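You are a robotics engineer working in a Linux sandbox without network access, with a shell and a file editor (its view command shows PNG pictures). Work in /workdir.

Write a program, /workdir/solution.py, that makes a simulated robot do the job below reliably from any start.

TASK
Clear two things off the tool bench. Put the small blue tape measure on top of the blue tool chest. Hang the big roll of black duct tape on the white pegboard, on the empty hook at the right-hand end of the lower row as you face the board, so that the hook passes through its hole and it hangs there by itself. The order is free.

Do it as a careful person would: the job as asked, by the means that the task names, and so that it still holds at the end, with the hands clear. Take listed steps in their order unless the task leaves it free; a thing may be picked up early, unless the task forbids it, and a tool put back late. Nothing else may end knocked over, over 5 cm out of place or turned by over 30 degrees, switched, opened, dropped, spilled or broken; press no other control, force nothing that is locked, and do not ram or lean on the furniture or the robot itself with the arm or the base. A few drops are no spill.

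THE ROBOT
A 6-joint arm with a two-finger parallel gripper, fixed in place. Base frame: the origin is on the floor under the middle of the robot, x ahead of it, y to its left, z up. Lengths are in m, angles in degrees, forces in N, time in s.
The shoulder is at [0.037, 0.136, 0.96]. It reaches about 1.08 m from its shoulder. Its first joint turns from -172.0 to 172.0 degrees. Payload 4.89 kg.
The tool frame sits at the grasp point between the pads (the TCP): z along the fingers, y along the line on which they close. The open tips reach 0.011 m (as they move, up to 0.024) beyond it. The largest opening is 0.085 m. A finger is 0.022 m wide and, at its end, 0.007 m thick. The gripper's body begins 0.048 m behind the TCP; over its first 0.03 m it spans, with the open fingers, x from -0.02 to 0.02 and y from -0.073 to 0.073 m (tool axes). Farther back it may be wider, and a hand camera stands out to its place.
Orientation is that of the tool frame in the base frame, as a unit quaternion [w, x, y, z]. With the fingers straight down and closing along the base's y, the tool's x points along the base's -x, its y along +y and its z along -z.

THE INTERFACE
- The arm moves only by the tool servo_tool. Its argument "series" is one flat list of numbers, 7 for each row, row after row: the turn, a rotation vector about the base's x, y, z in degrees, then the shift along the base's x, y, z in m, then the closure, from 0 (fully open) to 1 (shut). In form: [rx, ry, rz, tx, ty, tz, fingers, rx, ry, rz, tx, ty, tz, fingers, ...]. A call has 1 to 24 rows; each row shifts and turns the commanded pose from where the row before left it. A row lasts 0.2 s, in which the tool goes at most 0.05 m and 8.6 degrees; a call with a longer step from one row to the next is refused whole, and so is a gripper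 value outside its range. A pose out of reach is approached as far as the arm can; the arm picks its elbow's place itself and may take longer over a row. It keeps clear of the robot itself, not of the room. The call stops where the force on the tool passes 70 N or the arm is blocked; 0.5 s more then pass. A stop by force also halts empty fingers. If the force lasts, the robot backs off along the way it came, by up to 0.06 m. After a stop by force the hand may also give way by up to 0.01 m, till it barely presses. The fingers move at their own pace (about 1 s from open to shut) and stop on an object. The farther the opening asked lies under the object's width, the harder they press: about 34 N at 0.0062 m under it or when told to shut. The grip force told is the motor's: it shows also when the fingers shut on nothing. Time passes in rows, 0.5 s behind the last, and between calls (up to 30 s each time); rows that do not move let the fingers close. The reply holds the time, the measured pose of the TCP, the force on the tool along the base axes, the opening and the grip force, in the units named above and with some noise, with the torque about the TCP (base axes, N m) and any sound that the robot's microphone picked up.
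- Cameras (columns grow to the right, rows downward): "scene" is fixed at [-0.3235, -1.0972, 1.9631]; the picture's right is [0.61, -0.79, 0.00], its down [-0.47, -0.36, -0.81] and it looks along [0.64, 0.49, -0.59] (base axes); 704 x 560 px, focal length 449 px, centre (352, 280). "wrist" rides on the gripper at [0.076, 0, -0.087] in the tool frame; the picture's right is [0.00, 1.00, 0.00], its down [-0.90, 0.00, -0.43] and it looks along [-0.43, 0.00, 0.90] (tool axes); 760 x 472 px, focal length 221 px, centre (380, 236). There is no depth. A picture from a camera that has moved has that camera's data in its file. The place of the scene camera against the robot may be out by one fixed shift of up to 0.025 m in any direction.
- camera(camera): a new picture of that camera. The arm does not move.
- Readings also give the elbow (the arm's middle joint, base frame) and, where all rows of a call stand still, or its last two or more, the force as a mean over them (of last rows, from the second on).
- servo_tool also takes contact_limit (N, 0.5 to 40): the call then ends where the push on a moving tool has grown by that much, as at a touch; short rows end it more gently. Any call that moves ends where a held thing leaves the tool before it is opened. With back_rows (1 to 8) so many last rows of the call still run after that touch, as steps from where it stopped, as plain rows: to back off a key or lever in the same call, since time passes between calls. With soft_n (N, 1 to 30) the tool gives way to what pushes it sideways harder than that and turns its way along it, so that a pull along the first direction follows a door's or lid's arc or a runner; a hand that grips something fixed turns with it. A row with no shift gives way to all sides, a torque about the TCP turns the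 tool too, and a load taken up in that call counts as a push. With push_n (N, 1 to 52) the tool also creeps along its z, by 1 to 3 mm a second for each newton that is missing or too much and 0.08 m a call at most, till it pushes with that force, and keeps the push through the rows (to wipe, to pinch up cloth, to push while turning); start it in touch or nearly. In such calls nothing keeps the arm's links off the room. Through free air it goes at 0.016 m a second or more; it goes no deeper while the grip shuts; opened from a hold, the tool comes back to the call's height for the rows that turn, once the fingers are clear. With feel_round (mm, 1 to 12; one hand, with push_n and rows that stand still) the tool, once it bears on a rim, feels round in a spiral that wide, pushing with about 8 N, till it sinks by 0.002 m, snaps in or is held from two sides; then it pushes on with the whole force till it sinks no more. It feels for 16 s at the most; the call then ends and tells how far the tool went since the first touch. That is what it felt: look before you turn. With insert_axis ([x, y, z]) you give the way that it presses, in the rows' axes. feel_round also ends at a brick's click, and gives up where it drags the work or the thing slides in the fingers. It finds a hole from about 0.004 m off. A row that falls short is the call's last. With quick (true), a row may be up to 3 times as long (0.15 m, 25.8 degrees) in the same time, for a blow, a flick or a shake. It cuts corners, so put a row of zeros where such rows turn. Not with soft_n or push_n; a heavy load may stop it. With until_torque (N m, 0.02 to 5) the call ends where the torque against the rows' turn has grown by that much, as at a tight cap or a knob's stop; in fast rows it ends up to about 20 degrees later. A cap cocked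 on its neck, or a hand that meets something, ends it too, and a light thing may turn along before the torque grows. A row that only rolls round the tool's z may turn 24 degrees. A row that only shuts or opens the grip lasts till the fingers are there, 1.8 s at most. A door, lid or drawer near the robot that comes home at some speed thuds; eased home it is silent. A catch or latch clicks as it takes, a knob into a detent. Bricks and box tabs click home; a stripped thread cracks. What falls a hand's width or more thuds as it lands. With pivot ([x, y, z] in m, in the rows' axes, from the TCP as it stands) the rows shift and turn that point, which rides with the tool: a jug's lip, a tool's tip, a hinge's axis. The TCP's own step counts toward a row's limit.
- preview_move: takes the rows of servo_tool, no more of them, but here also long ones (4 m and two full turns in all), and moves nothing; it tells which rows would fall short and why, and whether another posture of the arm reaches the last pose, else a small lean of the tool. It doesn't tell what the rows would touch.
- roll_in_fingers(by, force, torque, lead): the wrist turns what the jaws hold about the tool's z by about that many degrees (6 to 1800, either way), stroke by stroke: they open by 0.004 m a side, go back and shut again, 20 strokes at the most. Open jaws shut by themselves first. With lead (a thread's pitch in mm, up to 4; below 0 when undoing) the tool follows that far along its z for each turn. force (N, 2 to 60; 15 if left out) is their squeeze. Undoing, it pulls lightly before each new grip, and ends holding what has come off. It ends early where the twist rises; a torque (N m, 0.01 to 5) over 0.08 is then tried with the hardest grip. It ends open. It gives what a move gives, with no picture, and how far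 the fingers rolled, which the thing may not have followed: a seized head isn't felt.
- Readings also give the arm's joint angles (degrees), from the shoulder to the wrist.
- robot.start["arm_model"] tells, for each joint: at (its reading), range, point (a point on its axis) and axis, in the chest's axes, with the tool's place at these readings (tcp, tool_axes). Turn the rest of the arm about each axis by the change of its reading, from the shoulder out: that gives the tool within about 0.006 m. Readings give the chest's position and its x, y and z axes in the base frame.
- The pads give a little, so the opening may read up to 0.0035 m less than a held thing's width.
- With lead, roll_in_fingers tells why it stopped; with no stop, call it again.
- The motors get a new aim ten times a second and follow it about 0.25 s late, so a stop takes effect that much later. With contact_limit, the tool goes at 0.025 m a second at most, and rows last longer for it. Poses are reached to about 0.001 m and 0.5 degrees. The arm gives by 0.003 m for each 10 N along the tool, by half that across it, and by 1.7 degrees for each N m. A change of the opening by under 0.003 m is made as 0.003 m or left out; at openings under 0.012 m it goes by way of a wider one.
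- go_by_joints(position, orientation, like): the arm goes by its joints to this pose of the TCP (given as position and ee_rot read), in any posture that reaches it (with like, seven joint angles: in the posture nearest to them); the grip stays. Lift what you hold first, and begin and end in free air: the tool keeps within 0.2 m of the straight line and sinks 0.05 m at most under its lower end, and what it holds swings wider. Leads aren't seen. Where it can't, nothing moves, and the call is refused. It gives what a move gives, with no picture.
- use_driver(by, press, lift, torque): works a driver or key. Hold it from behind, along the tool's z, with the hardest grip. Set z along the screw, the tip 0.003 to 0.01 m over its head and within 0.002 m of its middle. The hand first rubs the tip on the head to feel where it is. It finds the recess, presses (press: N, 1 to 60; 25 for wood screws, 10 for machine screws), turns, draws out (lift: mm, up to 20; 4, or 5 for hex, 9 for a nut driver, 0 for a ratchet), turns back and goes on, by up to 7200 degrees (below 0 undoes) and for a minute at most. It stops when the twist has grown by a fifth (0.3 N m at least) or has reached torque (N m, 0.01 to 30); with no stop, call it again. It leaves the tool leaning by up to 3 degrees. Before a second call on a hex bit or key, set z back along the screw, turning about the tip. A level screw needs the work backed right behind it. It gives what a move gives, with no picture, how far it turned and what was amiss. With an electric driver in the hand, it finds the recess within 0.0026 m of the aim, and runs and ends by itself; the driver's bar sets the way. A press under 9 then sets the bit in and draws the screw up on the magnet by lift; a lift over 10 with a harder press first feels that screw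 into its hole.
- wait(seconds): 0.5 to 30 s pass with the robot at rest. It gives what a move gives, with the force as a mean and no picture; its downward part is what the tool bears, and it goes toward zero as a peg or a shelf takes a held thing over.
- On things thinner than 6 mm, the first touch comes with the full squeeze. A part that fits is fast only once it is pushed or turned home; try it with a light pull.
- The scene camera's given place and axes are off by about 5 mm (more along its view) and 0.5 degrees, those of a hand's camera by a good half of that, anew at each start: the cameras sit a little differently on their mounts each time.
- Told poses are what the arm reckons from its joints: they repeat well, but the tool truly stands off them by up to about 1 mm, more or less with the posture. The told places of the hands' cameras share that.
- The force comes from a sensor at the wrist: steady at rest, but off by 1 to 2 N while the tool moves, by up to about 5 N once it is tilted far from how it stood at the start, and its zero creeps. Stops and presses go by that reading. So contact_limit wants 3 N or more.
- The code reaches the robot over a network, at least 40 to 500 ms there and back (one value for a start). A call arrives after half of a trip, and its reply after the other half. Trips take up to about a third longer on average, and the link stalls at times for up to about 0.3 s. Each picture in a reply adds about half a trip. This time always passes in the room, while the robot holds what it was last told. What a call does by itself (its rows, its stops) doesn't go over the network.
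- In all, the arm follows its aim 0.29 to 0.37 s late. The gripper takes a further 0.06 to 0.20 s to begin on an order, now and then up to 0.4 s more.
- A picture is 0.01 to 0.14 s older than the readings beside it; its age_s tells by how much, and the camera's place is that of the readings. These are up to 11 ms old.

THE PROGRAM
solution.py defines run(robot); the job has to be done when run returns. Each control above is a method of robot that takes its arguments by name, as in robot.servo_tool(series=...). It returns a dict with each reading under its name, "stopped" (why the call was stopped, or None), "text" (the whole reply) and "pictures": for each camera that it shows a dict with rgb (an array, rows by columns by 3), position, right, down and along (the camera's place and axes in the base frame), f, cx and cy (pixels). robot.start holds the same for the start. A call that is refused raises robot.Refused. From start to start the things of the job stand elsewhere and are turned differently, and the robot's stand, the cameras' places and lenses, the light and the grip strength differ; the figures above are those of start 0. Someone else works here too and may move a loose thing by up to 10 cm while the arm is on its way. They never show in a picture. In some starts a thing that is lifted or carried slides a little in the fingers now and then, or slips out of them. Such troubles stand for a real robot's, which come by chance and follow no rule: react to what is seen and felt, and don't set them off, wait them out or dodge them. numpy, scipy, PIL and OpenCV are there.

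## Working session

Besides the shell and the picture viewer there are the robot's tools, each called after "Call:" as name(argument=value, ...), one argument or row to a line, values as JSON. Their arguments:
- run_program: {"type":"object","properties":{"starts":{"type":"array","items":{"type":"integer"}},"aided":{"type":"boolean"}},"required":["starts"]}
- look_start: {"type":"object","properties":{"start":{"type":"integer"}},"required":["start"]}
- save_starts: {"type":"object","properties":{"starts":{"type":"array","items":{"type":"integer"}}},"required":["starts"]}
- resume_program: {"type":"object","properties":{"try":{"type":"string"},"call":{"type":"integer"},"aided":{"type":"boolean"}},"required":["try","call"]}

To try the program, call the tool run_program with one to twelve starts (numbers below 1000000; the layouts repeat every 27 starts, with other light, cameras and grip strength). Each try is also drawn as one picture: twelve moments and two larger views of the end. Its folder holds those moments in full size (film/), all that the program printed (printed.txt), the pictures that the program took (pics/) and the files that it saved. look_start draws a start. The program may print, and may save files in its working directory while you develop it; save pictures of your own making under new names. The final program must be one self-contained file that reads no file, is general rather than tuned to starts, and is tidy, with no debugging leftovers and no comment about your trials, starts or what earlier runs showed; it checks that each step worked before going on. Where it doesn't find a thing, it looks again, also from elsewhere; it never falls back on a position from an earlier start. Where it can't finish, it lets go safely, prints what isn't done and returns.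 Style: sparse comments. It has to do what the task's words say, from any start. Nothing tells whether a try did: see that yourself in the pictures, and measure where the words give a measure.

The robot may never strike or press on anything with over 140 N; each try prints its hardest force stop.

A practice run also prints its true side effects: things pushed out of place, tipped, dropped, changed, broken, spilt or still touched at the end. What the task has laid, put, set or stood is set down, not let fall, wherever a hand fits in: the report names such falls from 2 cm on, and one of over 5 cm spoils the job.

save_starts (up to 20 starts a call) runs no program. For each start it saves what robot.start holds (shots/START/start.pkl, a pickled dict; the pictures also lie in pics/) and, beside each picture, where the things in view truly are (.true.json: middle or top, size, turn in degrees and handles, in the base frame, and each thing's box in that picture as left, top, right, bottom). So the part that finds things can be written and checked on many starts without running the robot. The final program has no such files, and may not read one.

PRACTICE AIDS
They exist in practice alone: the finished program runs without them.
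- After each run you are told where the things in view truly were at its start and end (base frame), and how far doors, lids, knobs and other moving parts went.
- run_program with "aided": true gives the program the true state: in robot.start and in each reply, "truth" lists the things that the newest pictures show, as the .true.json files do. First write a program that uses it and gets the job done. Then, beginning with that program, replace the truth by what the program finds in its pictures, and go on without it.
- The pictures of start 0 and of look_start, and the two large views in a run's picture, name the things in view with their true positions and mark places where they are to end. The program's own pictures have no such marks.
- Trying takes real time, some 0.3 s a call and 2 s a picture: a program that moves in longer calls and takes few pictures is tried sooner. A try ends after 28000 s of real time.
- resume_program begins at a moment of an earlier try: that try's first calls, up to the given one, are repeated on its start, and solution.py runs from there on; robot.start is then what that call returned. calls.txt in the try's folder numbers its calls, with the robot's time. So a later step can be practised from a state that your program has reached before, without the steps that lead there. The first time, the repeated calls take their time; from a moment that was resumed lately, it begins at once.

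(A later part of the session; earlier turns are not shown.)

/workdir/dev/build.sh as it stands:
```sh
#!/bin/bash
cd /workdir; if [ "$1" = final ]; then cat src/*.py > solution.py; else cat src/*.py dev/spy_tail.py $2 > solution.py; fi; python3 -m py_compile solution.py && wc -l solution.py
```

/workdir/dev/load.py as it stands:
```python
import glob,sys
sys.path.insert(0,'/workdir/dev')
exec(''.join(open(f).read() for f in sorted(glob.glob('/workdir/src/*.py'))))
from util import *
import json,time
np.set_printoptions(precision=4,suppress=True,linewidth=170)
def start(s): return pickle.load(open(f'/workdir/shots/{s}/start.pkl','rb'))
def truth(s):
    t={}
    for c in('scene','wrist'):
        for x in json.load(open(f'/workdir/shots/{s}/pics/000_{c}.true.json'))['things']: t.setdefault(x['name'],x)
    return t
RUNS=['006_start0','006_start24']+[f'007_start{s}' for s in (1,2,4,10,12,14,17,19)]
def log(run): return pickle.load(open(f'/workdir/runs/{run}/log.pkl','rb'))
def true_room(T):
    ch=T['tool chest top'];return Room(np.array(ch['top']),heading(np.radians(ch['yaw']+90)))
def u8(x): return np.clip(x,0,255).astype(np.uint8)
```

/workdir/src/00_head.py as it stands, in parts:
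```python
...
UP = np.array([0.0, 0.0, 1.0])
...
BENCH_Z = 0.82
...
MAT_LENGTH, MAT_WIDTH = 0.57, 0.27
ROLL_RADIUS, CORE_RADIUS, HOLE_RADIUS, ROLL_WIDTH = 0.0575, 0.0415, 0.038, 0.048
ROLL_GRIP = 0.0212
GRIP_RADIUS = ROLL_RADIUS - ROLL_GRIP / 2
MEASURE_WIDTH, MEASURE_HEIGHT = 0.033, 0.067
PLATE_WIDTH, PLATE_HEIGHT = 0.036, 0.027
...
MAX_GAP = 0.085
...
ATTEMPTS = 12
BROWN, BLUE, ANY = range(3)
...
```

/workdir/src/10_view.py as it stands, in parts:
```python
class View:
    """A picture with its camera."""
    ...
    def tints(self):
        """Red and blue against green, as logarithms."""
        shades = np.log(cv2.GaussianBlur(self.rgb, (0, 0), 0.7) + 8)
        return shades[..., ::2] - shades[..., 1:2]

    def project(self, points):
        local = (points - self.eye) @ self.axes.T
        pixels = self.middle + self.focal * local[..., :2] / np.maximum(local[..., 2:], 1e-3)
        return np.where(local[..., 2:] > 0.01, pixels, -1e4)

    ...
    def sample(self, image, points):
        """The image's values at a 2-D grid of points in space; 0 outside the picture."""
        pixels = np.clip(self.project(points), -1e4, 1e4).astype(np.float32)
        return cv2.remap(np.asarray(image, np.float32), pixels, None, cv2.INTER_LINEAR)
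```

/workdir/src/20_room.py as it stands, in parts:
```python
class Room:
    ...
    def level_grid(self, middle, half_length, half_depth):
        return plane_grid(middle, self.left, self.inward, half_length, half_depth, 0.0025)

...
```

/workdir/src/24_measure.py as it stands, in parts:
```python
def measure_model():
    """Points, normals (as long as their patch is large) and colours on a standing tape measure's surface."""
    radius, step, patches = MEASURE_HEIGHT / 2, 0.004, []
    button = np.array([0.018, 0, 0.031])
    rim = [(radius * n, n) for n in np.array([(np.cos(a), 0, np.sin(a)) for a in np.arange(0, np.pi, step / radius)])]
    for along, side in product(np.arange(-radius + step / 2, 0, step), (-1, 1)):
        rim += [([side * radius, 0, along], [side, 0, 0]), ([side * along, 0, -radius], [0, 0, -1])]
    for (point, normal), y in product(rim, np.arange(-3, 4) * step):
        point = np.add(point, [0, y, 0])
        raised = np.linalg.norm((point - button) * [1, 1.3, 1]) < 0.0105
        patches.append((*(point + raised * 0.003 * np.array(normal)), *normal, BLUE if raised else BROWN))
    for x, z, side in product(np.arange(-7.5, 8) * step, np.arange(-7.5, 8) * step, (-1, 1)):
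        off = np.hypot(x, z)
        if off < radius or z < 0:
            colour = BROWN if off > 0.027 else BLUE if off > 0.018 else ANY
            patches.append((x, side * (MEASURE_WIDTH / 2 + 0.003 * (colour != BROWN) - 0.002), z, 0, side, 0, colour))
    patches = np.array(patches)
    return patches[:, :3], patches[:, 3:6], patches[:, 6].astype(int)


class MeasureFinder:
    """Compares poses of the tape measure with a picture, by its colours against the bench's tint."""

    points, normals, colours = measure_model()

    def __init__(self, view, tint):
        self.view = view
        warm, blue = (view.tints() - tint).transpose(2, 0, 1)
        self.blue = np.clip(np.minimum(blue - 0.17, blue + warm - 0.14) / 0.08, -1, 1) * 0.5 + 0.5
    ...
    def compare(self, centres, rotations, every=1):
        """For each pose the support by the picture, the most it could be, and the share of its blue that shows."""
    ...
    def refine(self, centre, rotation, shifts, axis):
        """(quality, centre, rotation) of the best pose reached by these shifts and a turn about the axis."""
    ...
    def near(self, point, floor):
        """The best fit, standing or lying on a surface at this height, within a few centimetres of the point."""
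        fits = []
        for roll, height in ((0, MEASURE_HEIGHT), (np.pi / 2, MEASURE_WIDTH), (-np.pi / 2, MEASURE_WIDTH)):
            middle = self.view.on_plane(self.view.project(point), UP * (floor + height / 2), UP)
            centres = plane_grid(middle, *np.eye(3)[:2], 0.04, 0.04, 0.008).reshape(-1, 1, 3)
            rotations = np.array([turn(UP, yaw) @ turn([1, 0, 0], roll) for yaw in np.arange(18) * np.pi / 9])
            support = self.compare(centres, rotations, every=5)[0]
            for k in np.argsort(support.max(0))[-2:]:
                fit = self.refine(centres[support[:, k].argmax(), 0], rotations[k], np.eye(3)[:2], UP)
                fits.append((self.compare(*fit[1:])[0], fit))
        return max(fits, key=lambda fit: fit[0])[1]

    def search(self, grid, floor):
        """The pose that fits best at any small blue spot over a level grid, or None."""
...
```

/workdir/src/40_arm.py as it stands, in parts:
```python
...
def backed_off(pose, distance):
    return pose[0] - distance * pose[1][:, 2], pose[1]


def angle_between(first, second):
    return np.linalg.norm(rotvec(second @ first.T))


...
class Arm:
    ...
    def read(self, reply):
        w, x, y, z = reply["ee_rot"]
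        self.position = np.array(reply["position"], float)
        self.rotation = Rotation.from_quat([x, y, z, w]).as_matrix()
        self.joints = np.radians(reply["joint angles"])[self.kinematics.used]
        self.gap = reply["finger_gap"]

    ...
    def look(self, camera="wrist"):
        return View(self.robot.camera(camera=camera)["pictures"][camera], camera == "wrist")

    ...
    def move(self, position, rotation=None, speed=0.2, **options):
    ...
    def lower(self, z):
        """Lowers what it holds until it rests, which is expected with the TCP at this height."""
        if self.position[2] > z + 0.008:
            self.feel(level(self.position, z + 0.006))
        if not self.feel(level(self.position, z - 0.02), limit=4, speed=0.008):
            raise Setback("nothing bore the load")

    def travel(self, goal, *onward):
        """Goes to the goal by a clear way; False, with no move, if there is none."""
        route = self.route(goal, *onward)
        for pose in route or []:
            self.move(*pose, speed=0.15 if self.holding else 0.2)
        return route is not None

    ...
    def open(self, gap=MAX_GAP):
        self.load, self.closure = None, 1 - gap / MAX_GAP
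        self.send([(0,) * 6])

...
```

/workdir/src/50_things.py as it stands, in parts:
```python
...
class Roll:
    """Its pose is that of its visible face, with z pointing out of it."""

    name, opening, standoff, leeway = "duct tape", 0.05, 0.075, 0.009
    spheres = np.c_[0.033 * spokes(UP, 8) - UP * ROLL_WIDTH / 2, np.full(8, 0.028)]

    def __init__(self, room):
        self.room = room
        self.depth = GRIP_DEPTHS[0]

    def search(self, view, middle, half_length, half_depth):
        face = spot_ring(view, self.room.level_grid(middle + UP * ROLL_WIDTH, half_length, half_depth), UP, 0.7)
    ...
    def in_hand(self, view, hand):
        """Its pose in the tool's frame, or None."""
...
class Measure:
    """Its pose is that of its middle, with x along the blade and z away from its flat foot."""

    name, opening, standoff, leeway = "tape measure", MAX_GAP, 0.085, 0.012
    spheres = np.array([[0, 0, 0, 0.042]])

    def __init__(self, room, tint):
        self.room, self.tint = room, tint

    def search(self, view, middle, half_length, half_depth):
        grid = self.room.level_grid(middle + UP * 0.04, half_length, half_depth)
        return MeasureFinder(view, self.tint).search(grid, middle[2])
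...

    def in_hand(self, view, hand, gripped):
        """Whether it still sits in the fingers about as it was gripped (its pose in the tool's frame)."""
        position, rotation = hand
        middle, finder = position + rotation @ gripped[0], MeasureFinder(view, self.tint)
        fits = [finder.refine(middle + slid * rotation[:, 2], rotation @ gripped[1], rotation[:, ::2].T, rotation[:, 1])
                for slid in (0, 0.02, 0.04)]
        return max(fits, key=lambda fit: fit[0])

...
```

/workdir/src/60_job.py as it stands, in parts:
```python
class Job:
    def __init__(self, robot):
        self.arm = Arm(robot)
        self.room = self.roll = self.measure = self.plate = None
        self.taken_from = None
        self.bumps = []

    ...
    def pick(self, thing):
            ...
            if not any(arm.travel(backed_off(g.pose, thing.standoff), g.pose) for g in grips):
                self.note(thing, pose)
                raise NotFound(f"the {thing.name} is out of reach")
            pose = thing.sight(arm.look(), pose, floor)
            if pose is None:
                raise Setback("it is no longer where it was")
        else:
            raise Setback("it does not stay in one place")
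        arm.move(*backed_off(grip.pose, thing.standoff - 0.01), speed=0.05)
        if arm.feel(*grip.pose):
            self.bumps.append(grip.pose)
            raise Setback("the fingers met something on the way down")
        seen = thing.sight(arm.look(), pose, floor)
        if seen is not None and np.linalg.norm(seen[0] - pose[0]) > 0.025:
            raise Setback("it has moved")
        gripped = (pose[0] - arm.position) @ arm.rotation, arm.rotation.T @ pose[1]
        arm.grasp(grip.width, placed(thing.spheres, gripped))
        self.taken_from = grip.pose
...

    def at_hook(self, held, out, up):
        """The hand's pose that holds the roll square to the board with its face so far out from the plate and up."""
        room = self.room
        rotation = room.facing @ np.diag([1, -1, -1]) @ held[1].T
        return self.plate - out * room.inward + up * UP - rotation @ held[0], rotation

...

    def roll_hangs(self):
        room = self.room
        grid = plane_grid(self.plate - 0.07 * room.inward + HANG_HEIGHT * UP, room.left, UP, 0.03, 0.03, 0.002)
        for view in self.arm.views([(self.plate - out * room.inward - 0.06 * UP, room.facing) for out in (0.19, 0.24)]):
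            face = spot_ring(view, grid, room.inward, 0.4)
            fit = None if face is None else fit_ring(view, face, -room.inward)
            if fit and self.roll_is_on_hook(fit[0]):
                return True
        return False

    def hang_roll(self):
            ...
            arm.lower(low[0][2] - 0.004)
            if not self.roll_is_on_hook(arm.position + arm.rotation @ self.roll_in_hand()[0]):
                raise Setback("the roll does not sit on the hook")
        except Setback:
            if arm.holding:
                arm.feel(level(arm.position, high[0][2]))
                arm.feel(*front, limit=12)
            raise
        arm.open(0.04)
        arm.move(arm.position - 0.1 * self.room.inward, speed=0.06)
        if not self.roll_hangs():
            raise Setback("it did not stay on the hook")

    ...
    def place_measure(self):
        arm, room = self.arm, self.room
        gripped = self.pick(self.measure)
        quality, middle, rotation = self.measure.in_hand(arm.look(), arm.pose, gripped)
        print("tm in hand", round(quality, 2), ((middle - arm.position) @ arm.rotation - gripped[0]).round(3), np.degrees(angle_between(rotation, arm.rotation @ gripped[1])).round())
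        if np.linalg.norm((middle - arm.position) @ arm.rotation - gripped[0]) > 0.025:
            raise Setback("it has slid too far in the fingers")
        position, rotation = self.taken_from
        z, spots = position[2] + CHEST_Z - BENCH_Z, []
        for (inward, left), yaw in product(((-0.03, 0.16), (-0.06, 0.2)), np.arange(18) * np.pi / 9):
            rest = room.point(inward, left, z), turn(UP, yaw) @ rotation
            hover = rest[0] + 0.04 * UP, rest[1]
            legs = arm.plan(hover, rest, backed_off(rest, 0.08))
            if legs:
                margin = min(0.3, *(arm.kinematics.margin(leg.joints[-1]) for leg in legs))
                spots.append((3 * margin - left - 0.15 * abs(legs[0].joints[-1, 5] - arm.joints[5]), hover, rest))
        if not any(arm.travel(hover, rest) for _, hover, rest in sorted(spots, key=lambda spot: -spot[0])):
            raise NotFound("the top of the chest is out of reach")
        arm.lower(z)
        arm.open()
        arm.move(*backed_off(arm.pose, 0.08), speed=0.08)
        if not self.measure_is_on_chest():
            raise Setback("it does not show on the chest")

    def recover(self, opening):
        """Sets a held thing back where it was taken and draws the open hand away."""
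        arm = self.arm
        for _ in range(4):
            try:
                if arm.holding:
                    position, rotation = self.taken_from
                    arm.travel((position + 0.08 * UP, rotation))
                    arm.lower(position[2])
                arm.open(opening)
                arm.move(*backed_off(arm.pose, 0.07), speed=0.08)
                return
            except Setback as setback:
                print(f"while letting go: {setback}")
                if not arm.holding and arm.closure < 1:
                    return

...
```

View /workdir/viz/m.png

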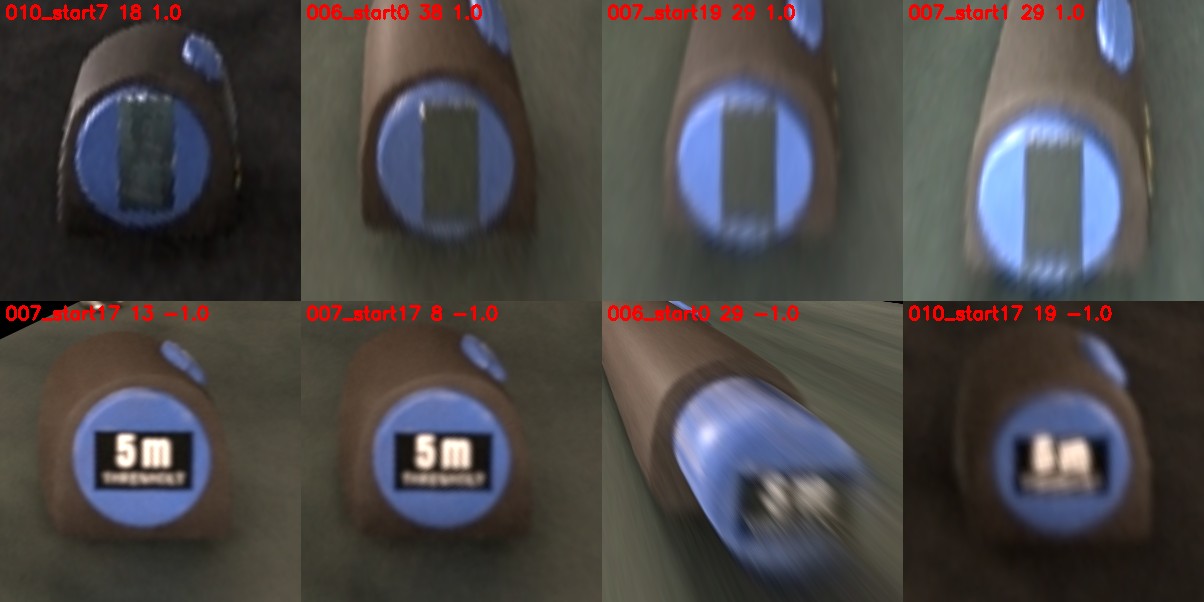

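```bash
cd /workdir; cp src/24_measure.py dev/24_measure_old.txt; python3 - <<'E'
import re
p='src/24_measure.py'; s=open(p).read()
old=s[s.index('def measure_model'):s.index('class MeasureFinder')]
new='''def measure_model():
    """Points, normals and colours of equal patches on a standing tape measure's surface."""
    half_length, half_height, step, patches = MEASURE_LENGTH / 2, MEASURE_HEIGHT / 2, 0.004, []
    button = np.array([0.019, 0, 0.031])
    arch = [np.array([np.cos(a), 0, np.sin(a)]) for a in np.arange(0, np.pi, step / half_length)]
    rim = [(normal * [half_length, 0, half_height], normal) for normal in arch]
    for along, side in product(np.arange(-half_height + step / 2, 0, step), (-1, 1)):
        rim += [([side * half_length, 0, along], [side, 0, 0]), ([side * along, 0, -half_height], [0, 0, -1])]
    for (point, normal), y in product(rim, np.arange(-3, 4) * step):
        point = np.add(point, [0, y, 0])
        raised = np.linalg.norm((point - button) * [1, 1.3, 1]) < 0.0105
        patches.append((*(point + raised * 0.003 * np.array(normal)), *normal, BLUE if raised else BROWN))
    for x, z, side in product(np.arange(-8.5, 9) * step, np.arange(-8, 9) * step, (-1, 1)):
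        if z < 0 or np.hypot(x / half_length, z / half_height) < 1:
            clip, label = abs(x) < 0.012 and z > -0.021, abs(x) < 0.02 and abs(z) < 0.013
            colour = BROWN if np.hypot(x, z) > 0.0275 else ANY if (clip if side > 0 else label) else BLUE
            y = side * (MEASURE_WIDTH / 2 + (-0.002 if colour == BROWN else 0.001))
            patches.append((x, y, z, 0, side, 0, colour))
    patches = np.array(patches)
    return patches[:, :3], patches[:, 3:6], patches[:, 6].astype(int)


'''
s=s.replace(old,new)
old=s[s.index('            support = self.compare(centres, rotations, every=5)[0]'):s.index('        return max(fits, key=lambda fit: fit[0])[1]')]
new='''            support = self.compare(centres, rotations, every=5)[0]
            spot, yaw = np.unravel_index(support.argmax(), support.shape)
            _, centre, _ = self.refine(centres[spot, 0], rotations[yaw], np.eye(3)[:2], UP)
            for yaw in np.argsort(self.compare(centre[None], rotations)[0])[-2:]:
                fit = self.refine(centre, rotations[yaw], np.eye(3)[:2], UP)
                fits.append((self.compare(*fit[1:])[0], fit))
'''
s=s.replace(old,new)
open(p,'w').write(s)
p='src/00_head.py'; s=open(p).read()
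s=s.replace("MEASURE_WIDTH, MEASURE_HEIGHT = 0.033, 0.067","MEASURE_LENGTH, MEASURE_WIDTH, MEASURE_HEIGHT = 0.07, 0.033, 0.067")
s=s.replace("ROLL_RADIUS, CORE_RADIUS, HOLE_RADIUS, ROLL_WIDTH = 0.0575, 0.0415, 0.038, 0.048","ROLL_RADIUS, CORE_RADIUS, ROLL_WIDTH = 0.0575, 0.0415, 0.048")
open(p,'w').write(s)
E
cat > dev/t17.py <<'E'
exec(open('/workdir/dev/load.py').read())
if len(sys.argv)>1 and sys.argv[1]=='old': exec(open('/workdir/dev/24_measure_old.txt').read())
def tint_of(L):
    for who,pic,T,pos,R,*_ in L:
        if 'tool chest top' in T and pic['f']<300:
            room=true_room(T); view=View(pic,True)
            bench = room.level_grid(room.point(-0.32, 0.6, BENCH_Z), 0.3, 0.12)
            ok=view.sample(view.clear, bench) > 0.99
            if ok.mean()>.6: return np.median(view.sample(view.tints(), bench)[ok], axis=0)
res=[]
for run in RUNS+['010_start0','010_start7','010_start17','010_start24']:
    L=log(run); tint=tint_of(L)
    n=0
    for i,(who,pic,T,pos,R,gap) in enumerate(L):
        if 'tape measure' not in T or pic['f']>300: continue
        t=T['tape measure']; m=np.array(t['centre'])
        if m[2]>0.86 or 5<t['tilt']<85: continue
        v=View(pic,True); px=v.project(m); d=np.linalg.norm(v.eye-m)
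        if not(60<px[0]<700 and 40<px[1]<265) or d>0.6 or d<0.15: continue
        if t['tilt']<5:
            n+=1
            if n>5: continue
        t0=time.time(); q,c,r=MeasureFinder(v,tint).near(m+[.012,-.01,0],BENCH_Z); dt=time.time()-t0
        yaw=np.degrees(np.arctan2(r[1,0],r[0,0])); e=(yaw-t['yaw']+90)%180-90
        res.append((d,t['tilt']>5,q,np.linalg.norm((c-m)[:2]),abs(e),(r[2,2]<.5)!=(t['tilt']>5),dt))
        if abs(e)>8 or q<.7 or res[-1][5]: print(run,i,round(d,2),t['tilt'],round(q,2),(c-m),round(e),r[2].round(1))
res=np.array(res)
for nm,sel in (('near st',(res[:,0]<.3)&(res[:,1]==0)),('far st',(res[:,0]>=.3)&(res[:,1]==0)),('near ly',(res[:,0]<.3)&(res[:,1]==1)),('far ly',(res[:,0]>=.3)&(res[:,1]==1))):
    print(nm,sel.sum(),'min',res[sel].min(0)[2:],'med',np.median(res[sel],0)[2:],'max',res[sel].max(0)[2:])
E
(python3 dev/t17.py old > /tmp/o.txt &  python3 dev/t17.py > /tmp/n.txt; wait); tail -4 /tmp/o.txt; cat /tmp/n.txt
```

```text
near st 21 min [0.8914 0.0008 0.011  0.     0.2648] med [0.97   0.0034 1.4841 0.     0.2964] max [1.0076 0.0085 6.3944 0.     0.3831]
far st 43 min [0.7234 0.0007 0.0273 0.     0.2718] med [0.8468 0.0039 2.6853 0.     0.2969] max [1.0862 0.0083 8.4642 0.     0.3449]
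near ly 22 min [0.8355 0.0009 1.6309 0.     0.2748] med [ 0.8601  0.0015 86.9854  0.      0.2921] max [ 0.9204  0.0024 89.6419  0.      0.3086]
far ly 5 min [ 0.7676  0.0019 66.4133  0.      0.2889] med [ 0.7797  0.0021 71.8315  0.      0.2896] max [ 0.794   0.0022 81.7671  0.      0.3036]
006_start24 7 0.56 1 0.69 [-0.0023 -0.0004  0.0005] 3 [0. 0. 1.]
007_start19 0 0.56 1 0.78 [-0.0018 -0.0009  0.0005] 8 [0. 0. 1.]
010_start7 7 0.56 1 0.7 [-0.0037 -0.0036  0.0005] -2 [0. 0. 1.]
near st 21 min [0.8696 0.0001 0.4371 0.     0.3411] med [0.9534 0.0035 1.2835 0.     0.358 ] max [1.0024 0.0091 5.231  0.     0.3938]
far st 43 min [0.6916 0.0008 0.1319 0.     0.3298] med [0.7948 0.0047 3.4378 0.     0.3519] max [1.0022 0.008  8.1544 0.     0.3997]
near ly 22 min [0.9406 0.0005 0.8844 0.     0.3406] med [0.9472 0.001  2.0572 0.     0.3499] max [0.9568 0.0019 3.6564 0.     0.3857]
far ly 5 min [0.8286 0.0005 0.827  0.     0.3438] med [0.8305 0.0008 1.2447 0.     0.3534] max [0.8432 0.0009 2.1867 0.     0.3802]
```

```bash
cd /workdir; python3 - <<'E'
p='src/60_job.py'; s=open(p).read()
s=s[:s.index('    def recover(self, opening):')]+'''    def let_go(self):
        """Sets a held thing back where it was taken and draws the open hand away."""
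        arm = self.arm
        if arm.holding:
            position, rotation = self.taken_from
            arm.travel((position + 0.08 * UP, rotation))
            arm.lower(position[2])
        if self.reached_for:
            thing, self.reached_for = self.reached_for, None
            arm.open(thing.opening)
            arm.move(*backed_off(arm.pose, 0.07), speed=0.08)

    def park(self):
        self.arm.travel(self.room.home)

    def attempt(self, step, is_done=lambda: False):
        """Repeats the step until it has worked or cannot work."""
        hopeless = False
        for tries_left in reversed(range(ATTEMPTS)):
            try:
                self.let_go()
                if hopeless or not tries_left:
                    return is_done()
                step()
                return True
            except Setback as setback:
                print(f"{step.__name__}: {setback}")
                hopeless = isinstance(setback, NotFound)
        return False


def run(robot):
    job = Job(robot)
    to_do = {"the duct tape does not hang on its hook": (job.hang_roll, job.roll_hangs),
             "the tape measure is not on the tool chest": (job.place_measure, job.measure_is_on_chest)}
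    if job.attempt(job.survey):
        for _ in range(2):
            to_do = {lack: steps for lack, steps in to_do.items() if not job.attempt(*steps)}
        job.attempt(job.park)
    print("Not done: " + "; ".join(to_do) if to_do else "Done.")
'''
s=s.replace("        self.taken_from = None\n","        self.reached_for = self.taken_from = None\n")
s=s.replace('''        arm.move(*backed_off(grip.pose, thing.standoff - 0.01), speed=0.05)
''','''        self.reached_for = thing
        arm.move(*backed_off(grip.pose, thing.standoff - 0.01), speed=0.05)
''')
s=s.replace('''        arm.open(0.04)
        arm.move(arm.position - 0.1 * self.room.inward, speed=0.06)
''','''        arm.open(0.04)
        arm.move(arm.position - 0.1 * self.room.inward, speed=0.06)
        self.reached_for = None
''')
s=s.replace('''        arm.open()
        arm.move(*backed_off(arm.pose, 0.08), speed=0.08)
''','''        self.release(MAX_GAP, -0.08 * arm.rotation[:, 2])
''')
s=s.replace('''        arm.open(0.04)
        arm.move(arm.position - 0.1 * self.room.inward, speed=0.06)
        self.reached_for = None
''','''        self.release(0.04, -0.1 * self.room.inward)
''')
s=s.replace('''            thing, self.reached_for = self.reached_for, None
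            arm.open(thing.opening)
            arm.move(*backed_off(arm.pose, 0.07), speed=0.08)
''','''            self.release(self.reached_for.opening, -0.07 * arm.rotation[:, 2])
''')
s=s.replace('''    def at_hook(self, held, out, up):''','''    def release(self, gap, retreat):
        self.arm.open(gap)
        self.reached_for = None
        self.arm.move(self.arm.position + retreat, speed=0.06)

    def at_hook(self, held, out, up):''')
s=s.replace('''    def roll_hangs(self):
        room = self.room
''','''    def roll_hangs(self):
        if self.plate is None:
            return False
        room = self.room
''')
s=s.replace('''        quality, middle, rotation = self.measure.in_hand(arm.look(), arm.pose, gripped)
        print("tm in hand", round(quality, 2), ((middle - arm.position) @ arm.rotation - gripped[0]).round(3), np.degrees(angle_between(rotation, arm.rotation @ gripped[1])).round())
        if np.linalg.norm((middle - arm.position) @ arm.rotation - gripped[0]) > 0.025:
''','''        if self.measure.slide(arm.look(), arm.pose, gripped) > 0.025:
''')
open(p,'w').write(s)
p='src/50_things.py'; s=open(p).read()
s=s.replace('''    name, opening, standoff, leeway = "duct tape", 0.05, 0.075, 0.009''','''    name, opening, standoff = "duct tape", 0.05, 0.075''')
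s=s.replace('''    name, opening, standoff, leeway = "tape measure", MAX_GAP, 0.085, 0.012''','''    name, opening, standoff = "tape measure", MAX_GAP, 0.085''')
s=s.replace('''    def in_hand(self, view, hand, gripped):
        """Whether it still sits in the fingers about as it was gripped (its pose in the tool's frame)."""''','''    def slide(self, view, hand, gripped):
        """How far it has slid from where it was gripped (its pose in the tool's frame)."""''')
s=s.replace('''        return max(fits, key=lambda fit: fit[0])

    def shows''','''        return np.linalg.norm(max(fits, key=lambda fit: fit[0])[1] - middle)

    def shows''')
open(p,'w').write(s)
E
dev/build.sh
```

```text
961 solution.py
```

Call:
run_program(
  starts=[30,32,33,35,36,38],
  aided=true,
)

```text
start 30: the program ran to its end; ended at 258 s after 153 calls; force stops 0; side effects: none; picture: runs/011_start30/film.png
truly, at the start (base frame, m): tape measure middle [0.499, -0.216, 0.853], turned 67.0 degrees; tool chest top top [0.265, -0.845, 1.17], turned -135.0 degrees; duct tape middle [0.283, -0.283, 0.844], turned 45.0 degrees; bottom right pegboard hook top [0.568, -0.735, 1.603], turned -135.0 degrees
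truly, at the end (base frame, m): tape measure middle [0.539, -0.058, 0.854], turned -91.0 degrees; tool chest top top [0.265, -0.845, 1.17], turned -135.0 degrees; duct tape middle [0.574, -0.742, 1.567], turned 58.0 degrees; bottom right pegboard hook top [0.568, -0.735, 1.603], turned -135.0 degrees
truly, parts that move: battery charger amps knob turns from 0 (shut) to 270 (open) degrees: 0 at the start, 0 to 0 on the way, 0 at the end; battery charger volts knob turns from 0 (shut) to 270 (open) degrees: 0 at the start, 0 to 0 on the way, 0 at the end; third right seal cabinet drawer slides from 0 (shut) to 125 (open) mm: 0 at the start, 0 to 0 on the way, 0 at the end; second right seal cabinet drawer slides from 0 (shut) to 125 (open) mm: 0 at the start, 0 to 0 on the way, 0 at the end; bottom right seal cabinet drawer slides from 0 (shut) to 125 (open) mm: 0 at the start, 0 to 0 on the way, 0 at the end; top right seal cabinet drawer slides from 0 (shut) to 125 (open) mm: 0 at the start, 0 to 0 on the way, 0 at the end; bottom third seal cabinet drawer slides from 0 (shut) to 125 (open) mm: 0 at the start, 0 to 0 on the way, 0 at the end; third third seal cabinet drawer slides from 0 (shut) to 125 (open) mm: 0 at the start, 0 to 0 on the way, 0 at the end
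hang_roll: it slipped out of the fingers
place_measure: it slipped out of the fingers
place_measure: it slipped out of the fingers
place_measure: the tape measure was not found
place_measure: the tape measure was not found
Not done: the tape measure is not on the tool chest

start 32: the program ran to its end; ended at 120 s after 73 calls; force stops 0; side effects: none; picture: runs/011_start32/film.png
truly, at the start (base frame, m): tape measure middle [0.487, -0.284, 0.853], turned 37.0 degrees; tool chest top top [0.301, -0.81, 1.17], turned -135.0 degrees; duct tape middle [0.318, -0.247, 0.844], turned 45.0 degrees; bottom right pegboard hook top [0.603, -0.7, 1.603], turned -135.0 degrees
truly, at the end (base frame, m): tape measure middle [0.395, -0.629, 1.203], turned 35.0 degrees; tool chest top top [0.301, -0.81, 1.17], turned -135.0 degrees; duct tape middle [0.611, -0.707, 1.567], turned 134.0 degrees; bottom right pegboard hook top [0.603, -0.7, 1.603], turned -135.0 degrees
truly, parts that move: battery charger amps knob turns from 0 (shut) to 270 (open) degrees: 0 at the start, 0 to 0 on the way, 0 at the end; battery charger volts knob turns from 0 (shut) to 270 (open) degrees: 0 at the start, 0 to 0 on the way, 0 at the end; third right seal cabinet drawer slides from 0 (shut) to 125 (open) mm: 0 at the start, 0 to 0 on the way, 0 at the end; second right seal cabinet drawer slides from 0 (shut) to 125 (open) mm: 0 at the start, 0 to 0 on the way, 0 at the end; bottom right seal cabinet drawer slides from 0 (shut) to 125 (open) mm: 0 at the start, 0 to 0 on the way, 0 at the end; top right seal cabinet drawer slides from 0 (shut) to 125 (open) mm: 0 at the start, 0 to 0 on the way, 0 at the end; battery charger power button slides from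 0 (shut) to 2 (open) mm: -0 at the start, -0 to -0 on the way, -0 at the end; top tool chest drawer slides from 0 (shut) to 215 (open) mm: 0 at the start, 0 to 0 on the way, 0 at the end
Done.

start 33: the program ran to its end; ended at 174 s after 87 calls; force stops 0; side effects: none; picture: runs/011_start33/film.png
truly, at the start (base frame, m): tape measure middle [0.614, -0.246, 0.853], turned -134.0 degrees; tool chest top top [0.265, -0.845, 1.17], turned -135.0 degrees; duct tape middle [0.283, -0.283, 0.844], turned 45.0 degrees; bottom right pegboard hook top [0.568, -0.735, 1.603], turned -135.0 degrees
truly, at the end (base frame, m): tape measure middle [0.367, -0.661, 1.203], turned -138.0 degrees; tool chest top top [0.265, -0.845, 1.17], turned -135.0 degrees; duct tape middle [0.577, -0.744, 1.567], turned -165.0 degrees; bottom right pegboard hook top [0.568, -0.735, 1.603], turned -135.0 degrees
truly, parts that move: battery charger amps knob turns from 0 (shut) to 270 (open) degrees: 0 at the start, 0 to 0 on the way, 0 at the end; battery charger volts knob turns from 0 (shut) to 270 (open) degrees: 0 at the start, 0 to 0 on the way, 0 at the end; third right seal cabinet drawer slides from 0 (shut) to 125 (open) mm: 0 at the start, 0 to 0 on the way, 0 at the end; second right seal cabinet drawer slides from 0 (shut) to 125 (open) mm: 0 at the start, 0 to 0 on the way, 0 at the end; bottom right seal cabinet drawer slides from 0 (shut) to 125 (open) mm: 0 at the start, 0 to 0 on the way, 0 at the end; top right seal cabinet drawer slides from 0 (shut) to 125 (open) mm: 0 at the start, 0 to 0 on the way, 0 at the end; third third seal cabinet drawer slides from 0 (shut) to 125 (open) mm: 0 at the start, 0 to 0 on the way, 0 at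 the end; second third seal cabinet drawer slides from 0 (shut) to 125 (open) mm: 0 at the start, 0 to 0 on the way, 0 at the end
place_measure: it slipped out of the fingers
Done.

start 35: the program ran to its end; ended at 226 s after 105 calls; force stops 0; side effects: none; picture: runs/011_start35/film.png
truly, at the start (base frame, m): tape measure middle [0.546, -0.134, 0.853], turned 162.0 degrees; tool chest top top [0.301, -0.81, 1.17], turned -135.0 degrees; duct tape middle [0.318, -0.247, 0.844], turned 45.0 degrees; bottom right pegboard hook top [0.603, -0.7, 1.603], turned -135.0 degrees
truly, at the end (base frame, m): tape measure middle [0.402, -0.624, 1.186], turned 13.0 degrees; tool chest top top [0.301, -0.81, 1.17], turned -135.0 degrees; duct tape middle [0.61, -0.707, 1.568], turned 107.0 degrees; bottom right pegboard hook top [0.603, -0.7, 1.603], turned -135.0 degrees
truly, parts that move: battery charger amps knob turns from 0 (shut) to 270 (open) degrees: 0 at the start, 0 to 0 on the way, 0 at the end; battery charger volts knob turns from 0 (shut) to 270 (open) degrees: 0 at the start, 0 to 0 on the way, 0 at the end; third right seal cabinet drawer slides from 0 (shut) to 125 (open) mm: 0 at the start, 0 to 0 on the way, 0 at the end; second right seal cabinet drawer slides from 0 (shut) to 125 (open) mm: 0 at the start, 0 to 0 on the way, 0 at the end; bottom right seal cabinet drawer slides from 0 (shut) to 125 (open) mm: 0 at the start, 0 to 0 on the way, 0 at the end; top right seal cabinet drawer slides from 0 (shut) to 125 (open) mm: 0 at the start, 0 to 0 on the way, 0 at the end; third third seal cabinet drawer slides from 0 (shut) to 125 (open) mm: 0 at the start, 0 to 0 on the way, 0 at the end; second third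 seal cabinet drawer slides from 0 (shut) to 125 (open) mm: 0 at the start, 0 to 0 on the way, 0 at the end
hang_roll: it slipped out of the fingers
place_measure: it slipped out of the fingers
Done.

start 36: the program ran to its end; ended at 130 s after 73 calls; force stops 0; side effects: none; picture: runs/011_start36/film.png
truly, at the start (base frame, m): tape measure middle [0.594, -0.108, 0.853], turned 56.0 degrees; tool chest top top [0.301, -0.81, 1.17], turned -135.0 degrees; duct tape middle [0.318, -0.247, 0.844], turned 45.0 degrees; bottom right pegboard hook top [0.603, -0.7, 1.603], turned -135.0 degrees
truly, at the end (base frame, m): tape measure middle [0.389, -0.68, 1.203], turned 53.0 degrees; tool chest top top [0.301, -0.81, 1.17], turned -135.0 degrees; duct tape middle [0.612, -0.708, 1.567], turned 178.0 degrees; bottom right pegboard hook top [0.603, -0.7, 1.603], turned -135.0 degrees
truly, parts that move: battery charger amps knob turns from 0 (shut) to 270 (open) degrees: 0 at the start, 0 to 0 on the way, 0 at the end; battery charger volts knob turns from 0 (shut) to 270 (open) degrees: 0 at the start, 0 to 0 on the way, 0 at the end; third right seal cabinet drawer slides from 0 (shut) to 125 (open) mm: 0 at the start, 0 to 0 on the way, 0 at the end; second right seal cabinet drawer slides from 0 (shut) to 125 (open) mm: 0 at the start, 0 to 0 on the way, 0 at the end; bottom right seal cabinet drawer slides from 0 (shut) to 125 (open) mm: 0 at the start, 0 to 0 on the way, 0 at the end; top right seal cabinet drawer slides from 0 (shut) to 125 (open) mm: 0 at the start, 0 to 0 on the way, 0 at the end; third third seal cabinet drawer slides from 0 (shut) to 125 (open) mm: 0 at the start, 0 to 0 on the way, 0 at the end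; second third seal cabinet drawer slides from 0 (shut) to 125 (open) mm: 0 at the start, 0 to 0 on the way, 0 at the end
Done.

start 38: the program ran to its end; ended at 211 s after 124 calls; force stops 0; side effects: none; picture: runs/011_start38/film.png
truly, at the start (base frame, m): tape measure middle [0.639, -0.165, 0.853], turned 103.0 degrees; tool chest top top [0.336, -0.774, 1.17], turned -135.0 degrees; duct tape middle [0.354, -0.212, 0.844], turned 45.0 degrees; bottom right pegboard hook top [0.638, -0.664, 1.603], turned -135.0 degrees
truly, at the end (base frame, m): tape measure middle [0.426, -0.644, 1.203], turned 7.0 degrees; tool chest top top [0.336, -0.774, 1.17], turned -135.0 degrees; duct tape middle [0.647, -0.672, 1.567], turned -156.0 degrees; bottom right pegboard hook top [0.638, -0.664, 1.603], turned -135.0 degrees
truly, parts that move: battery charger amps knob turns from 0 (shut) to 270 (open) degrees: 0 at the start, 0 to 0 on the way, 0 at the end; battery charger volts knob turns from 0 (shut) to 270 (open) degrees: 0 at the start, 0 to 0 on the way, 0 at the end; third right seal cabinet drawer slides from 0 (shut) to 125 (open) mm: 0 at the start, 0 to 0 on the way, 0 at the end; second right seal cabinet drawer slides from 0 (shut) to 125 (open) mm: 0 at the start, 0 to 0 on the way, 0 at the end; bottom right seal cabinet drawer slides from 0 (shut) to 125 (open) mm: 0 at the start, 0 to 0 on the way, 0 at the end; top right seal cabinet drawer slides from 0 (shut) to 125 (open) mm: 0 at the start, 0 to 0 on the way, 0 at the end; third third seal cabinet drawer slides from 0 (shut) to 125 (open) mm: 0 at the start, 0 to 0 on the way, 0 at the end; second third seal cabinet drawer slides from 0 (shut) to 125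 (open) mm: 0 at the start, 0 to 0 on the way, 0 at the end
hang_roll: it slipped out of the fingers
hang_roll: it slipped out of the fingers
place_measure: the arm fell short of its aim
place_measure: the tape measure was not found
Done.
```

```bash
cd /workdir; cut -c1-210 runs/011_start30/trace.txt | sed -n '/place_measure/,$p' | head -70; echo; cut -c1-210 runs/011_start38/trace.txt | sed -n '/place_measure/,$p' | head -50
```

```text
112.8 place_measure/pick/open/send [0.4695, -0.6393, 1.5448] F [-2.2, -1.6, -1.3] gap 0.0851 [-78, 17, 0, 61, 168, 57, -90]  
117.5 place_measure/pick/search/travel/move/send [0.3927, -0.2892, 1.28] F [0.5, -0.6, 0.4] gap 0.0851 [-59, -6, 0, 76, 69, 90, -14]  
  shot 18 place_measure/pick/search/look [([0.574, -0.742, 1.567], 58.0, 87), ([0.499, -0.216, 0.853], 67.0, 1)]
123.4 place_measure/pick/travel/move/send [0.4887, -0.2363, 0.9324] F [-0.1, -1.0, 0.2] gap 0.0851 [-54, 8, 0, 114, 110, 73, 56]  
  shot 19 place_measure/pick/look [([0.574, -0.742, 1.567], 58.0, 87), ([0.499, -0.216, 0.853], 67.0, 1)]
126.2 place_measure/pick/move/send [0.4912, -0.2369, 0.9244] F [-0.9, -0.5, -0.4] gap 0.0851 [-54, 8, 0, 115, 113, 72, 60]  
130.9 place_measure/pick/feel/move/send [0.5021, -0.2149, 0.8534] F [-0.5, -1.3, 0.0] gap 0.0851 [-51, 14, 0, 121, 126, 72, 63]  
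  shot 20 place_measure/pick/look [([0.574, -0.742, 1.567], 58.0, 87), ([0.499, -0.216, 0.853], 67.0, 1)]
133.6 place_measure/pick/grasp/send [0.5019, -0.2148, 0.8536] F [-0.5, -0.9, 0.1] gap 0.0333 [-51, 14, 0, 121, 126, 72, 63]  
136.0 place_measure/pick/move/send [0.5019, -0.2144, 0.9434] F [-0.7, -1.1, -2.9] gap 0.0333 [-51, 6, 0, 114, 111, 72, 63]  
137.9 place_measure/pick/travel/move/send [0.5012, -0.2144, 1.0168] F [-1.1, -1.0, 0.0] gap 0.0 [-51, 1, 0, 108, 100, 72, 63] stopped in row 5: the held thing left the tool; the commanded pose is  thud
140.2 let_go/release/open/send [0.5013, -0.2144, 1.017] F [-0.9, -0.8, -0.3] gap 0.0851 [-51, 1, 0, 107, 100, 72, 63]  
142.8 let_go/release/move/send [0.4909, -0.236, 1.0829] F [-0.1, -0.7, -0.2] gap 0.0851 [-54, 0, 0, 99, 89, 72, 61]  
143.9 place_measure/pick/open/send [0.4912, -0.2358, 1.0825] F [-0.2, -0.9, -0.3] gap 0.0851 [-54, 0, 0, 99, 89, 72, 61]  
147.3 place_measure/pick/search/travel/move/send [0.392, -0.2894, 1.2805] F [0.1, -0.6, 0.3] gap 0.0851 [-59, -6, 0, 76, 69, 90, -14]  
  shot 21 place_measure/pick/search/look [([0.574, -0.742, 1.567], 58.0, 87), ([0.491, -0.25, 0.853], 62.0, 1)]
152.2 place_measure/pick/travel/move/send [0.4798, -0.2687, 0.933] F [-0.7, -0.8, 0.4] gap 0.0851 [-57, 9, 0, 112, 110, 73, 57]  
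  shot 22 place_measure/pick/look [([0.574, -0.742, 1.567], 58.0, 87), ([0.491, -0.25, 0.853], 62.0, 1)]
154.0 place_measure/pick/move/send [0.4815, -0.2702, 0.9241] F [-0.2, -0.9, 0.4] gap 0.0851 [-57, 10, 0, 113, 111, 73, 57]  
158.7 place_measure/pick/feel/move/send [0.4926, -0.2481, 0.8536] F [-0.7, -1.0, 0.2] gap 0.0851 [-54, 15, 0, 118, 124, 72, 60]  
  shot 23 place_measure/pick/look [([0.574, -0.742, 1.567], 58.0, 87), ([0.491, -0.25, 0.853], 62.0, 1)]
161.4 place_measure/pick/grasp/send [0.4933, -0.2486, 0.8538] F [-1.3, -0.7, 0.7] gap 0.0333 [-54, 15, 0, 118, 124, 72, 60]  
163.8 place_measure/pick/move/send [0.493, -0.2479, 0.9434] F [-0.3, -1.2, -2.9] gap 0.0333 [-54, 7, 0, 112, 110, 72, 60]  
166.0 place_measure/pick/travel/move/send [0.4879, -0.2433, 1.0536] F [-0.2, -0.7, -0.4] gap 0.0 [-54, 1, 0, 102, 93, 72, 60] stopped in row 6: the held thing left the tool; the commanded pose is  
168.2 let_go/release/open/send [0.4879, -0.2434, 1.0538] F [-0.2, -1.0, -0.5] gap 0.0848 [-54, 1, 0, 102, 93, 72, 60]  
170.9 let_go/release/move/send [0.4772, -0.2643, 1.1191] F [-0.7, -0.6, -0.4] gap 0.0848 [-57, 0, 0, 93, 82, 73, 57]  
171.9 place_measure/pick/open/send [0.4772, -0.2643, 1.1191] F [-0.8, -0.6, -0.5] gap 0.0848 [-57, 0, 0, 93, 82, 73, 57]  
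175.4 place_measure/pick/search/travel/move/send [0.3925, -0.2907, 1.2807] F [-0.1, -0.1, 0.1] gap 0.0848 [-59, -6, 0, 75, 69, 90, -14]  
  shot 24 place_measure/pick/search/look [([0.574, -0.742, 1.567], 58.0, 87), ([0.539, -0.058, 0.854], -91.0, 101)]
180.2 place_measure/pick/search/travel/move/send [0.6181, -0.063, 1.1998] F [0.2, -0.6, 0.3] gap 0.0848 [-20, 8, 0, 73, 81, 90, 24]  
  shot 25 place_measure/pick/search/look [([0.574, -0.742, 1.567], 58.0, 87), ([0.539, -0.058, 0.854], -91.0, 101)]
185.8 place_measure/pick/search/travel/move/send [0.1525, -0.4469, 1.2796] F [0.4, -0.3, -0.2] gap 0.0848 [-91, 1, 0, 67, 62, 97, -46]  
  shot 26 place_measure/pick/search/look [([0.574, -0.742, 1.567], 58.0, 87), ([0.539, -0.058, 0.854], -91.0, 101)]
190.1 place_measure/pick/search/travel/move/send [0.5066, -0.3459, 1.1995] F [-0.4, -0.7, 1.1] gap 0.0848 [-51, 9, 0, 72, 80, 90, -7]  
  shot 27 place_measure/pick/search/look [([0.574, -0.742, 1.567], 58.0, 87), ([0.539, -0.058, 0.854], -91.0, 101)]
196.7 place_measure/pick/search/travel/move/send [0.3991, -0.1983, 1.1003] F [0.2, -1.1, -0.3] gap 0.0848 [-50, -11, 0, 104, 83, 91, -5]  
  shot 28 place_measure/pick/search/look [([0.574, -0.742, 1.567], 58.0, 87), ([0.539, -0.058, 0.854], -91.0, 101)]
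205.4 place_measure/pick/search/travel/move/send [-0.0232, -0.6238, 1.2789] F [0.1, -0.4, 0.1] gap 0.0848 [-106, 28, 0, 33, 56, 99, -61]  
  shot 29 place_measure/pick/search/look [([0.574, -0.742, 1.567], 58.0, 87), ([0.539, -0.058, 0.854], -91.0, 101)]
210.4 measure_is_on_chest/travel/move/send [0.3646, -0.4311, 1.4206] F [-0.4, -0.8, 0.8] gap 0.0848 [-76, -4, 0, 62, 83, 76, -28]  
  shot 30 attempt/measure_is_on_chest/look [([0.574, -0.742, 1.567], 58.0, 87), ([0.539, -0.058, 0.854], -91.0, 101)]
213.0 measure_is_on_chest/travel/move/send [0.394, -0.5458, 1.42] F [-0.2, -0.5, 0.9] gap 0.0848 [-73, 33, 0, 4, 50, 83, -28]  
  shot 31 attempt/measure_is_on_chest/look [([0.574, -0.742, 1.567], 58.0, 87), ([0.539, -0.058, 0.854], -91.0, 101)]
214.4 place_measure/pick/open/send [0.3939, -0.5455, 1.42] F [0.1, -0.6, 1.0] gap 0.0848 [-73, 33, 0, 4, 50, 83, -28]  
217.7 place_measure/pick/search/travel/move/send [0.3925, -0.2898, 1.2802] F [0.3, -0.6, 0.1] gap 0.0848 [-59, -6, 0, 75, 69, 90, -14]  
  shot 32 place_measure/pick/search/look [([0.574, -0.742, 1.567], 58.0, 87), ([0.539, -0.058, 0.854], -91.0, 101)]
221.9 place_measure/pick/search/travel/move/send [0.6177, -0.0633, 1.2001] F [-0.1, 0.0, 0.9] gap 0.0848 [-20, 8, 0, 73, 81, 90, 24]  
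  shot 33 place_measure/pick/search/look [([0.574, -0.742, 1.567], 58.0, 87), ([0.539, -0.058, 0.854], -91.0, 101)]
228.1 place_measure/pick/search/travel/move/send [0.1519, -0.4469, 1.2795] F [0.6, -0.4, 0.2] gap 0.0848 [-92, 1, 0, 67, 61, 97, -47]  
  shot 34 place_measure/pick/search/look [([0.574, -0.742, 1.567], 58.0, 87), ([0.539, -0.058, 0.854], -91.0, 101)]
232.4 place_measure/pick/search/travel/move/send [0.5066, -0.3464, 1.1998] F [-0.1, -0.8, 0.3] gap 0.0848 [-51, 9, 0, 72, 80, 90, -7]  
  shot 35 place_measure/pick/search/look [([0.574, -0.742, 1.567], 58.0, 87), ([0.539, -0.058, 0.854], -91.0, 101)]
237.0 place_measure/pick/search/travel/move/send [0.399, -0.198, 1.1008] F [0.3, -0.6, 0.0] gap 0.0848 [-50, -11, 0, 104, 84, 91, -5]  
  shot 36 place_measure/pick/search/look [([0.574, -0.742, 1.567], 58.0, 87), ([0.539, -0.058, 0.854], -91.0, 101)]
246.2 place_measure/pick/search/travel/move/send [-0.0235, -0.6236, 1.2788] F [0.2, -0.6, -0.3] gap 0.0848 [-106, 28, 0, 33, 56, 99, -61]  
  shot 37 place_measure/pick/search/look [([0.574, -0.742, 1.567], 58.0, 87), ([0.539, -0.058, 0.854], -91.0, 101)]
251.4 measure_is_on_chest/travel/move/send [0.3651, -0.4317, 1.421] F [-0.2, -0.7, 0.8] gap 0.0848 [-76, -4, 0, 61, 82, 76, -28]  
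  shot 38 attempt/measure_is_on_chest/look [([0.574, -0.742, 1.567], 58.0, 87), ([0.539, -0.058, 0.854], -91.0, 101)]
254.1 measure_is_on_chest/travel/move/send [0.3945, -0.5452, 1.4197] F [0.4, -0.8, 0.8] gap 0.0848 [-73, 30, 0, 9, 53, 83, -28]  
  shot 39 attempt/measure_is_on_chest/look [([0.574, -0.742, 1.567], 58.0, 87), ([0.539, -0.058, 0.854], -91.0, 101)]
257.7 park/travel/move/send [0.3923, -0.2893, 1.2798] F [0.1, -0.6, 0.5] gap 0.0848 [-59, -6, 0, 75, 69, 90, -14]  

131.1 place_measure/pick/open/send [0.545, -0.5724, 1.5478] F [4.3, 2.3, -0.5] gap 0.0852 [-68, 15, 0, 64, 169, 67, -90]  
135.5 place_measure/pick/search/travel/move/send [0.4623, -0.2258, 1.2801] F [-0.2, 0.0, 0.0] gap 0.0852 [-46, -4, 0, 73, 70, 90, -2]  
  shot 19 place_measure/pick/search/look [([0.647, -0.672, 1.567], -156.0, 87), ([0.639, -0.165, 0.853], 103.0, 1)]
142.4 place_measure/pick/travel/move/send [0.6461, -0.1915, 0.9331] F [-1.8, 0.0, -0.6] gap 0.0852 [-35, 28, 0, 85, 96, 78, 35]  
  shot 20 place_measure/pick/look [([0.647, -0.672, 1.567], -156.0, 87), ([0.639, -0.165, 0.853], 103.0, 1)]
143.9 place_measure/pick/move/send [0.6445, -0.1883, 0.9236] F [-1.4, -0.5, -0.7] gap 0.0852 [-35, 28, 0, 86, 98, 78, 36]  
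148.3 place_measure/pick/feel/move/send [0.6372, -0.1642, 0.8534] F [-1.4, 0.2, -0.2] gap 0.0852 [-34, 30, 0, 94, 108, 78, 38]  
  shot 21 place_measure/pick/look [([0.647, -0.672, 1.567], -156.0, 87), ([0.639, -0.165, 0.853], 103.0, 1)]
150.9 place_measure/pick/grasp/send [0.6372, -0.164, 0.8535] F [-1.3, 0.3, -0.1] gap 0.0335 [-34, 30, 0, 94, 108, 78, 38]  
153.3 place_measure/pick/move/send [0.637, -0.1641, 0.944] F [-1.6, 0.1, -3.8] gap 0.032 [-34, 24, 0, 88, 96, 78, 37]  
157.1 place_measure/pick/travel/move/send [0.5941, -0.1212, 1.2794] F [-1.2, 0.0, -3.9] gap 0.032 [-33, 17, 0, 47, 49, 77, 39]  
  shot 22 attempt/place_measure/look [([0.647, -0.672, 1.567], -156.0, 87), ([0.595, -0.124, 1.25], 107.0, 1)]
162.9 place_measure/travel/move/send [0.4282, -0.6436, 1.2431] F [0.7, 1.2, -2.7] gap 0.032 [-77, 35, 0, 31, 68, 70, 96]  
164.7 place_measure/lower/feel/move/send [0.4282, -0.6432, 1.236] F [-0.1, 0.9, -1.9] gap 0.032 [-77, 34, 0, 34, 70, 70, 96] stopped in row 6: the force on the tool changed by as much as was aske 
166.1 place_measure/lower/feel/move/send [0.4284, -0.6434, 1.236] F [0.3, 0.7, -2.2] gap 0.032 [-77, 34, 0, 34, 70, 70, 96] stopped in row 4: the force on the tool changed by as much as was aske 
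167.9 place_measure/release/open/send [0.4285, -0.6433, 1.2364] F [0.4, 0.9, -0.5] gap 0.0852 [-77, 34, 0, 34, 70, 70, 96]  
170.2 place_measure/release/move/send [0.4053, -0.6458, 1.2977] F [0.6, 0.9, -0.5] gap 0.0852 [-79, 46, 0, 2, 49, 70, 94]  
171.1 place_measure/pick/open/send [0.4051, -0.6457, 1.2973] F [0.8, 0.8, -0.2] gap 0.0852 [-79, 46, 0, 1, 49, 70, 94]  
175.8 place_measure/pick/search/travel/move/send [0.4611, -0.2262, 1.28] F [0.0, 0.4, -0.3] gap 0.0852 [-46, -4, 0, 73, 69, 90, -2]  
  shot 23 place_measure/pick/search/look [([0.647, -0.672, 1.567], -156.0, 87), ([0.426, -0.644, 1.203], 7.0, 1)]
182.0 place_measure/pick/search/travel/move/send [0.6875, 0.0018, 1.2] F [-0.2, -0.7, -0.1] gap 0.0852 [-12, 18, 0, 61, 79, 90, 33]  
  shot 24 place_measure/pick/search/look [([0.647, -0.672, 1.567], -156.0, 87), ([0.426, -0.644, 1.203], 7.0, 1)]
187.3 place_measure/pick/search/travel/move/send [0.2219, -0.3829, 1.2798] F [-0.8, 0.3, -0.6] gap 0.0852 [-82, -4, 0, 72, 60, 96, -37]  
  shot 25 place_measure/pick/search/look [([0.647, -0.672, 1.567], -156.0, 87), ([0.426, -0.644, 1.203], 7.0, 1)]
191.1 place_measure/pick/search/travel/move/send [0.5754, -0.2815, 1.1999] F [-0.5, 0.1, 0.1] gap 0.0852 [-42, 12, 0, 68, 80, 90, 3]  
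  shot 26 place_measure/pick/search/look [([0.647, -0.672, 1.567], -156.0, 87), ([0.426, -0.644, 1.203], 7.0, 1)]
196.7 place_measure/pick/search/travel/move/send [0.4677, -0.1346, 1.1004] F [-0.5, -0.3, -0.2] gap 0.0852 [-37, -6, 0, 100, 84, 89, 7]  
  shot 27 place_measure/pick/search/look [([0.647, -0.672, 1.567], -156.0, 87), ([0.426, -0.644, 1.203], 7.0, 1)]
204.0 place_measure/pick/search/travel/move/send [0.0453, -0.5602, 1.2788] F [-0.2, 0.1, -0.5] gap 0.0852 [-102, 16, 0, 50, 60, 99, -57]  
  shot 28 place_measure/pick/search/look [([0.647, -0.672, 1.567], -156.0, 87), ([0.426, -0.644, 1.203], 7.0, 1)]
208.3 measure_is_on_chest/travel/move/send [0.4347, -0.3672, 1.4208] F [1.4, 1.0, 0.3] gap 0.0852 [-63, -5, 0, 63, 85, 82, -16]  
  shot 29 attempt/measure_is_on_chest/look [([0.647, -0.672, 1.567], -156.0, 87), ([0.426, -0.644, 1.203], 7.0, 1)]
211.1 park/travel/move/send [0.461, -0.2256, 1.2801] F [-0.3, -0.2, 0.0] gap 0.0852 [-46, -4, 0, 73, 70, 90, -1]  
```

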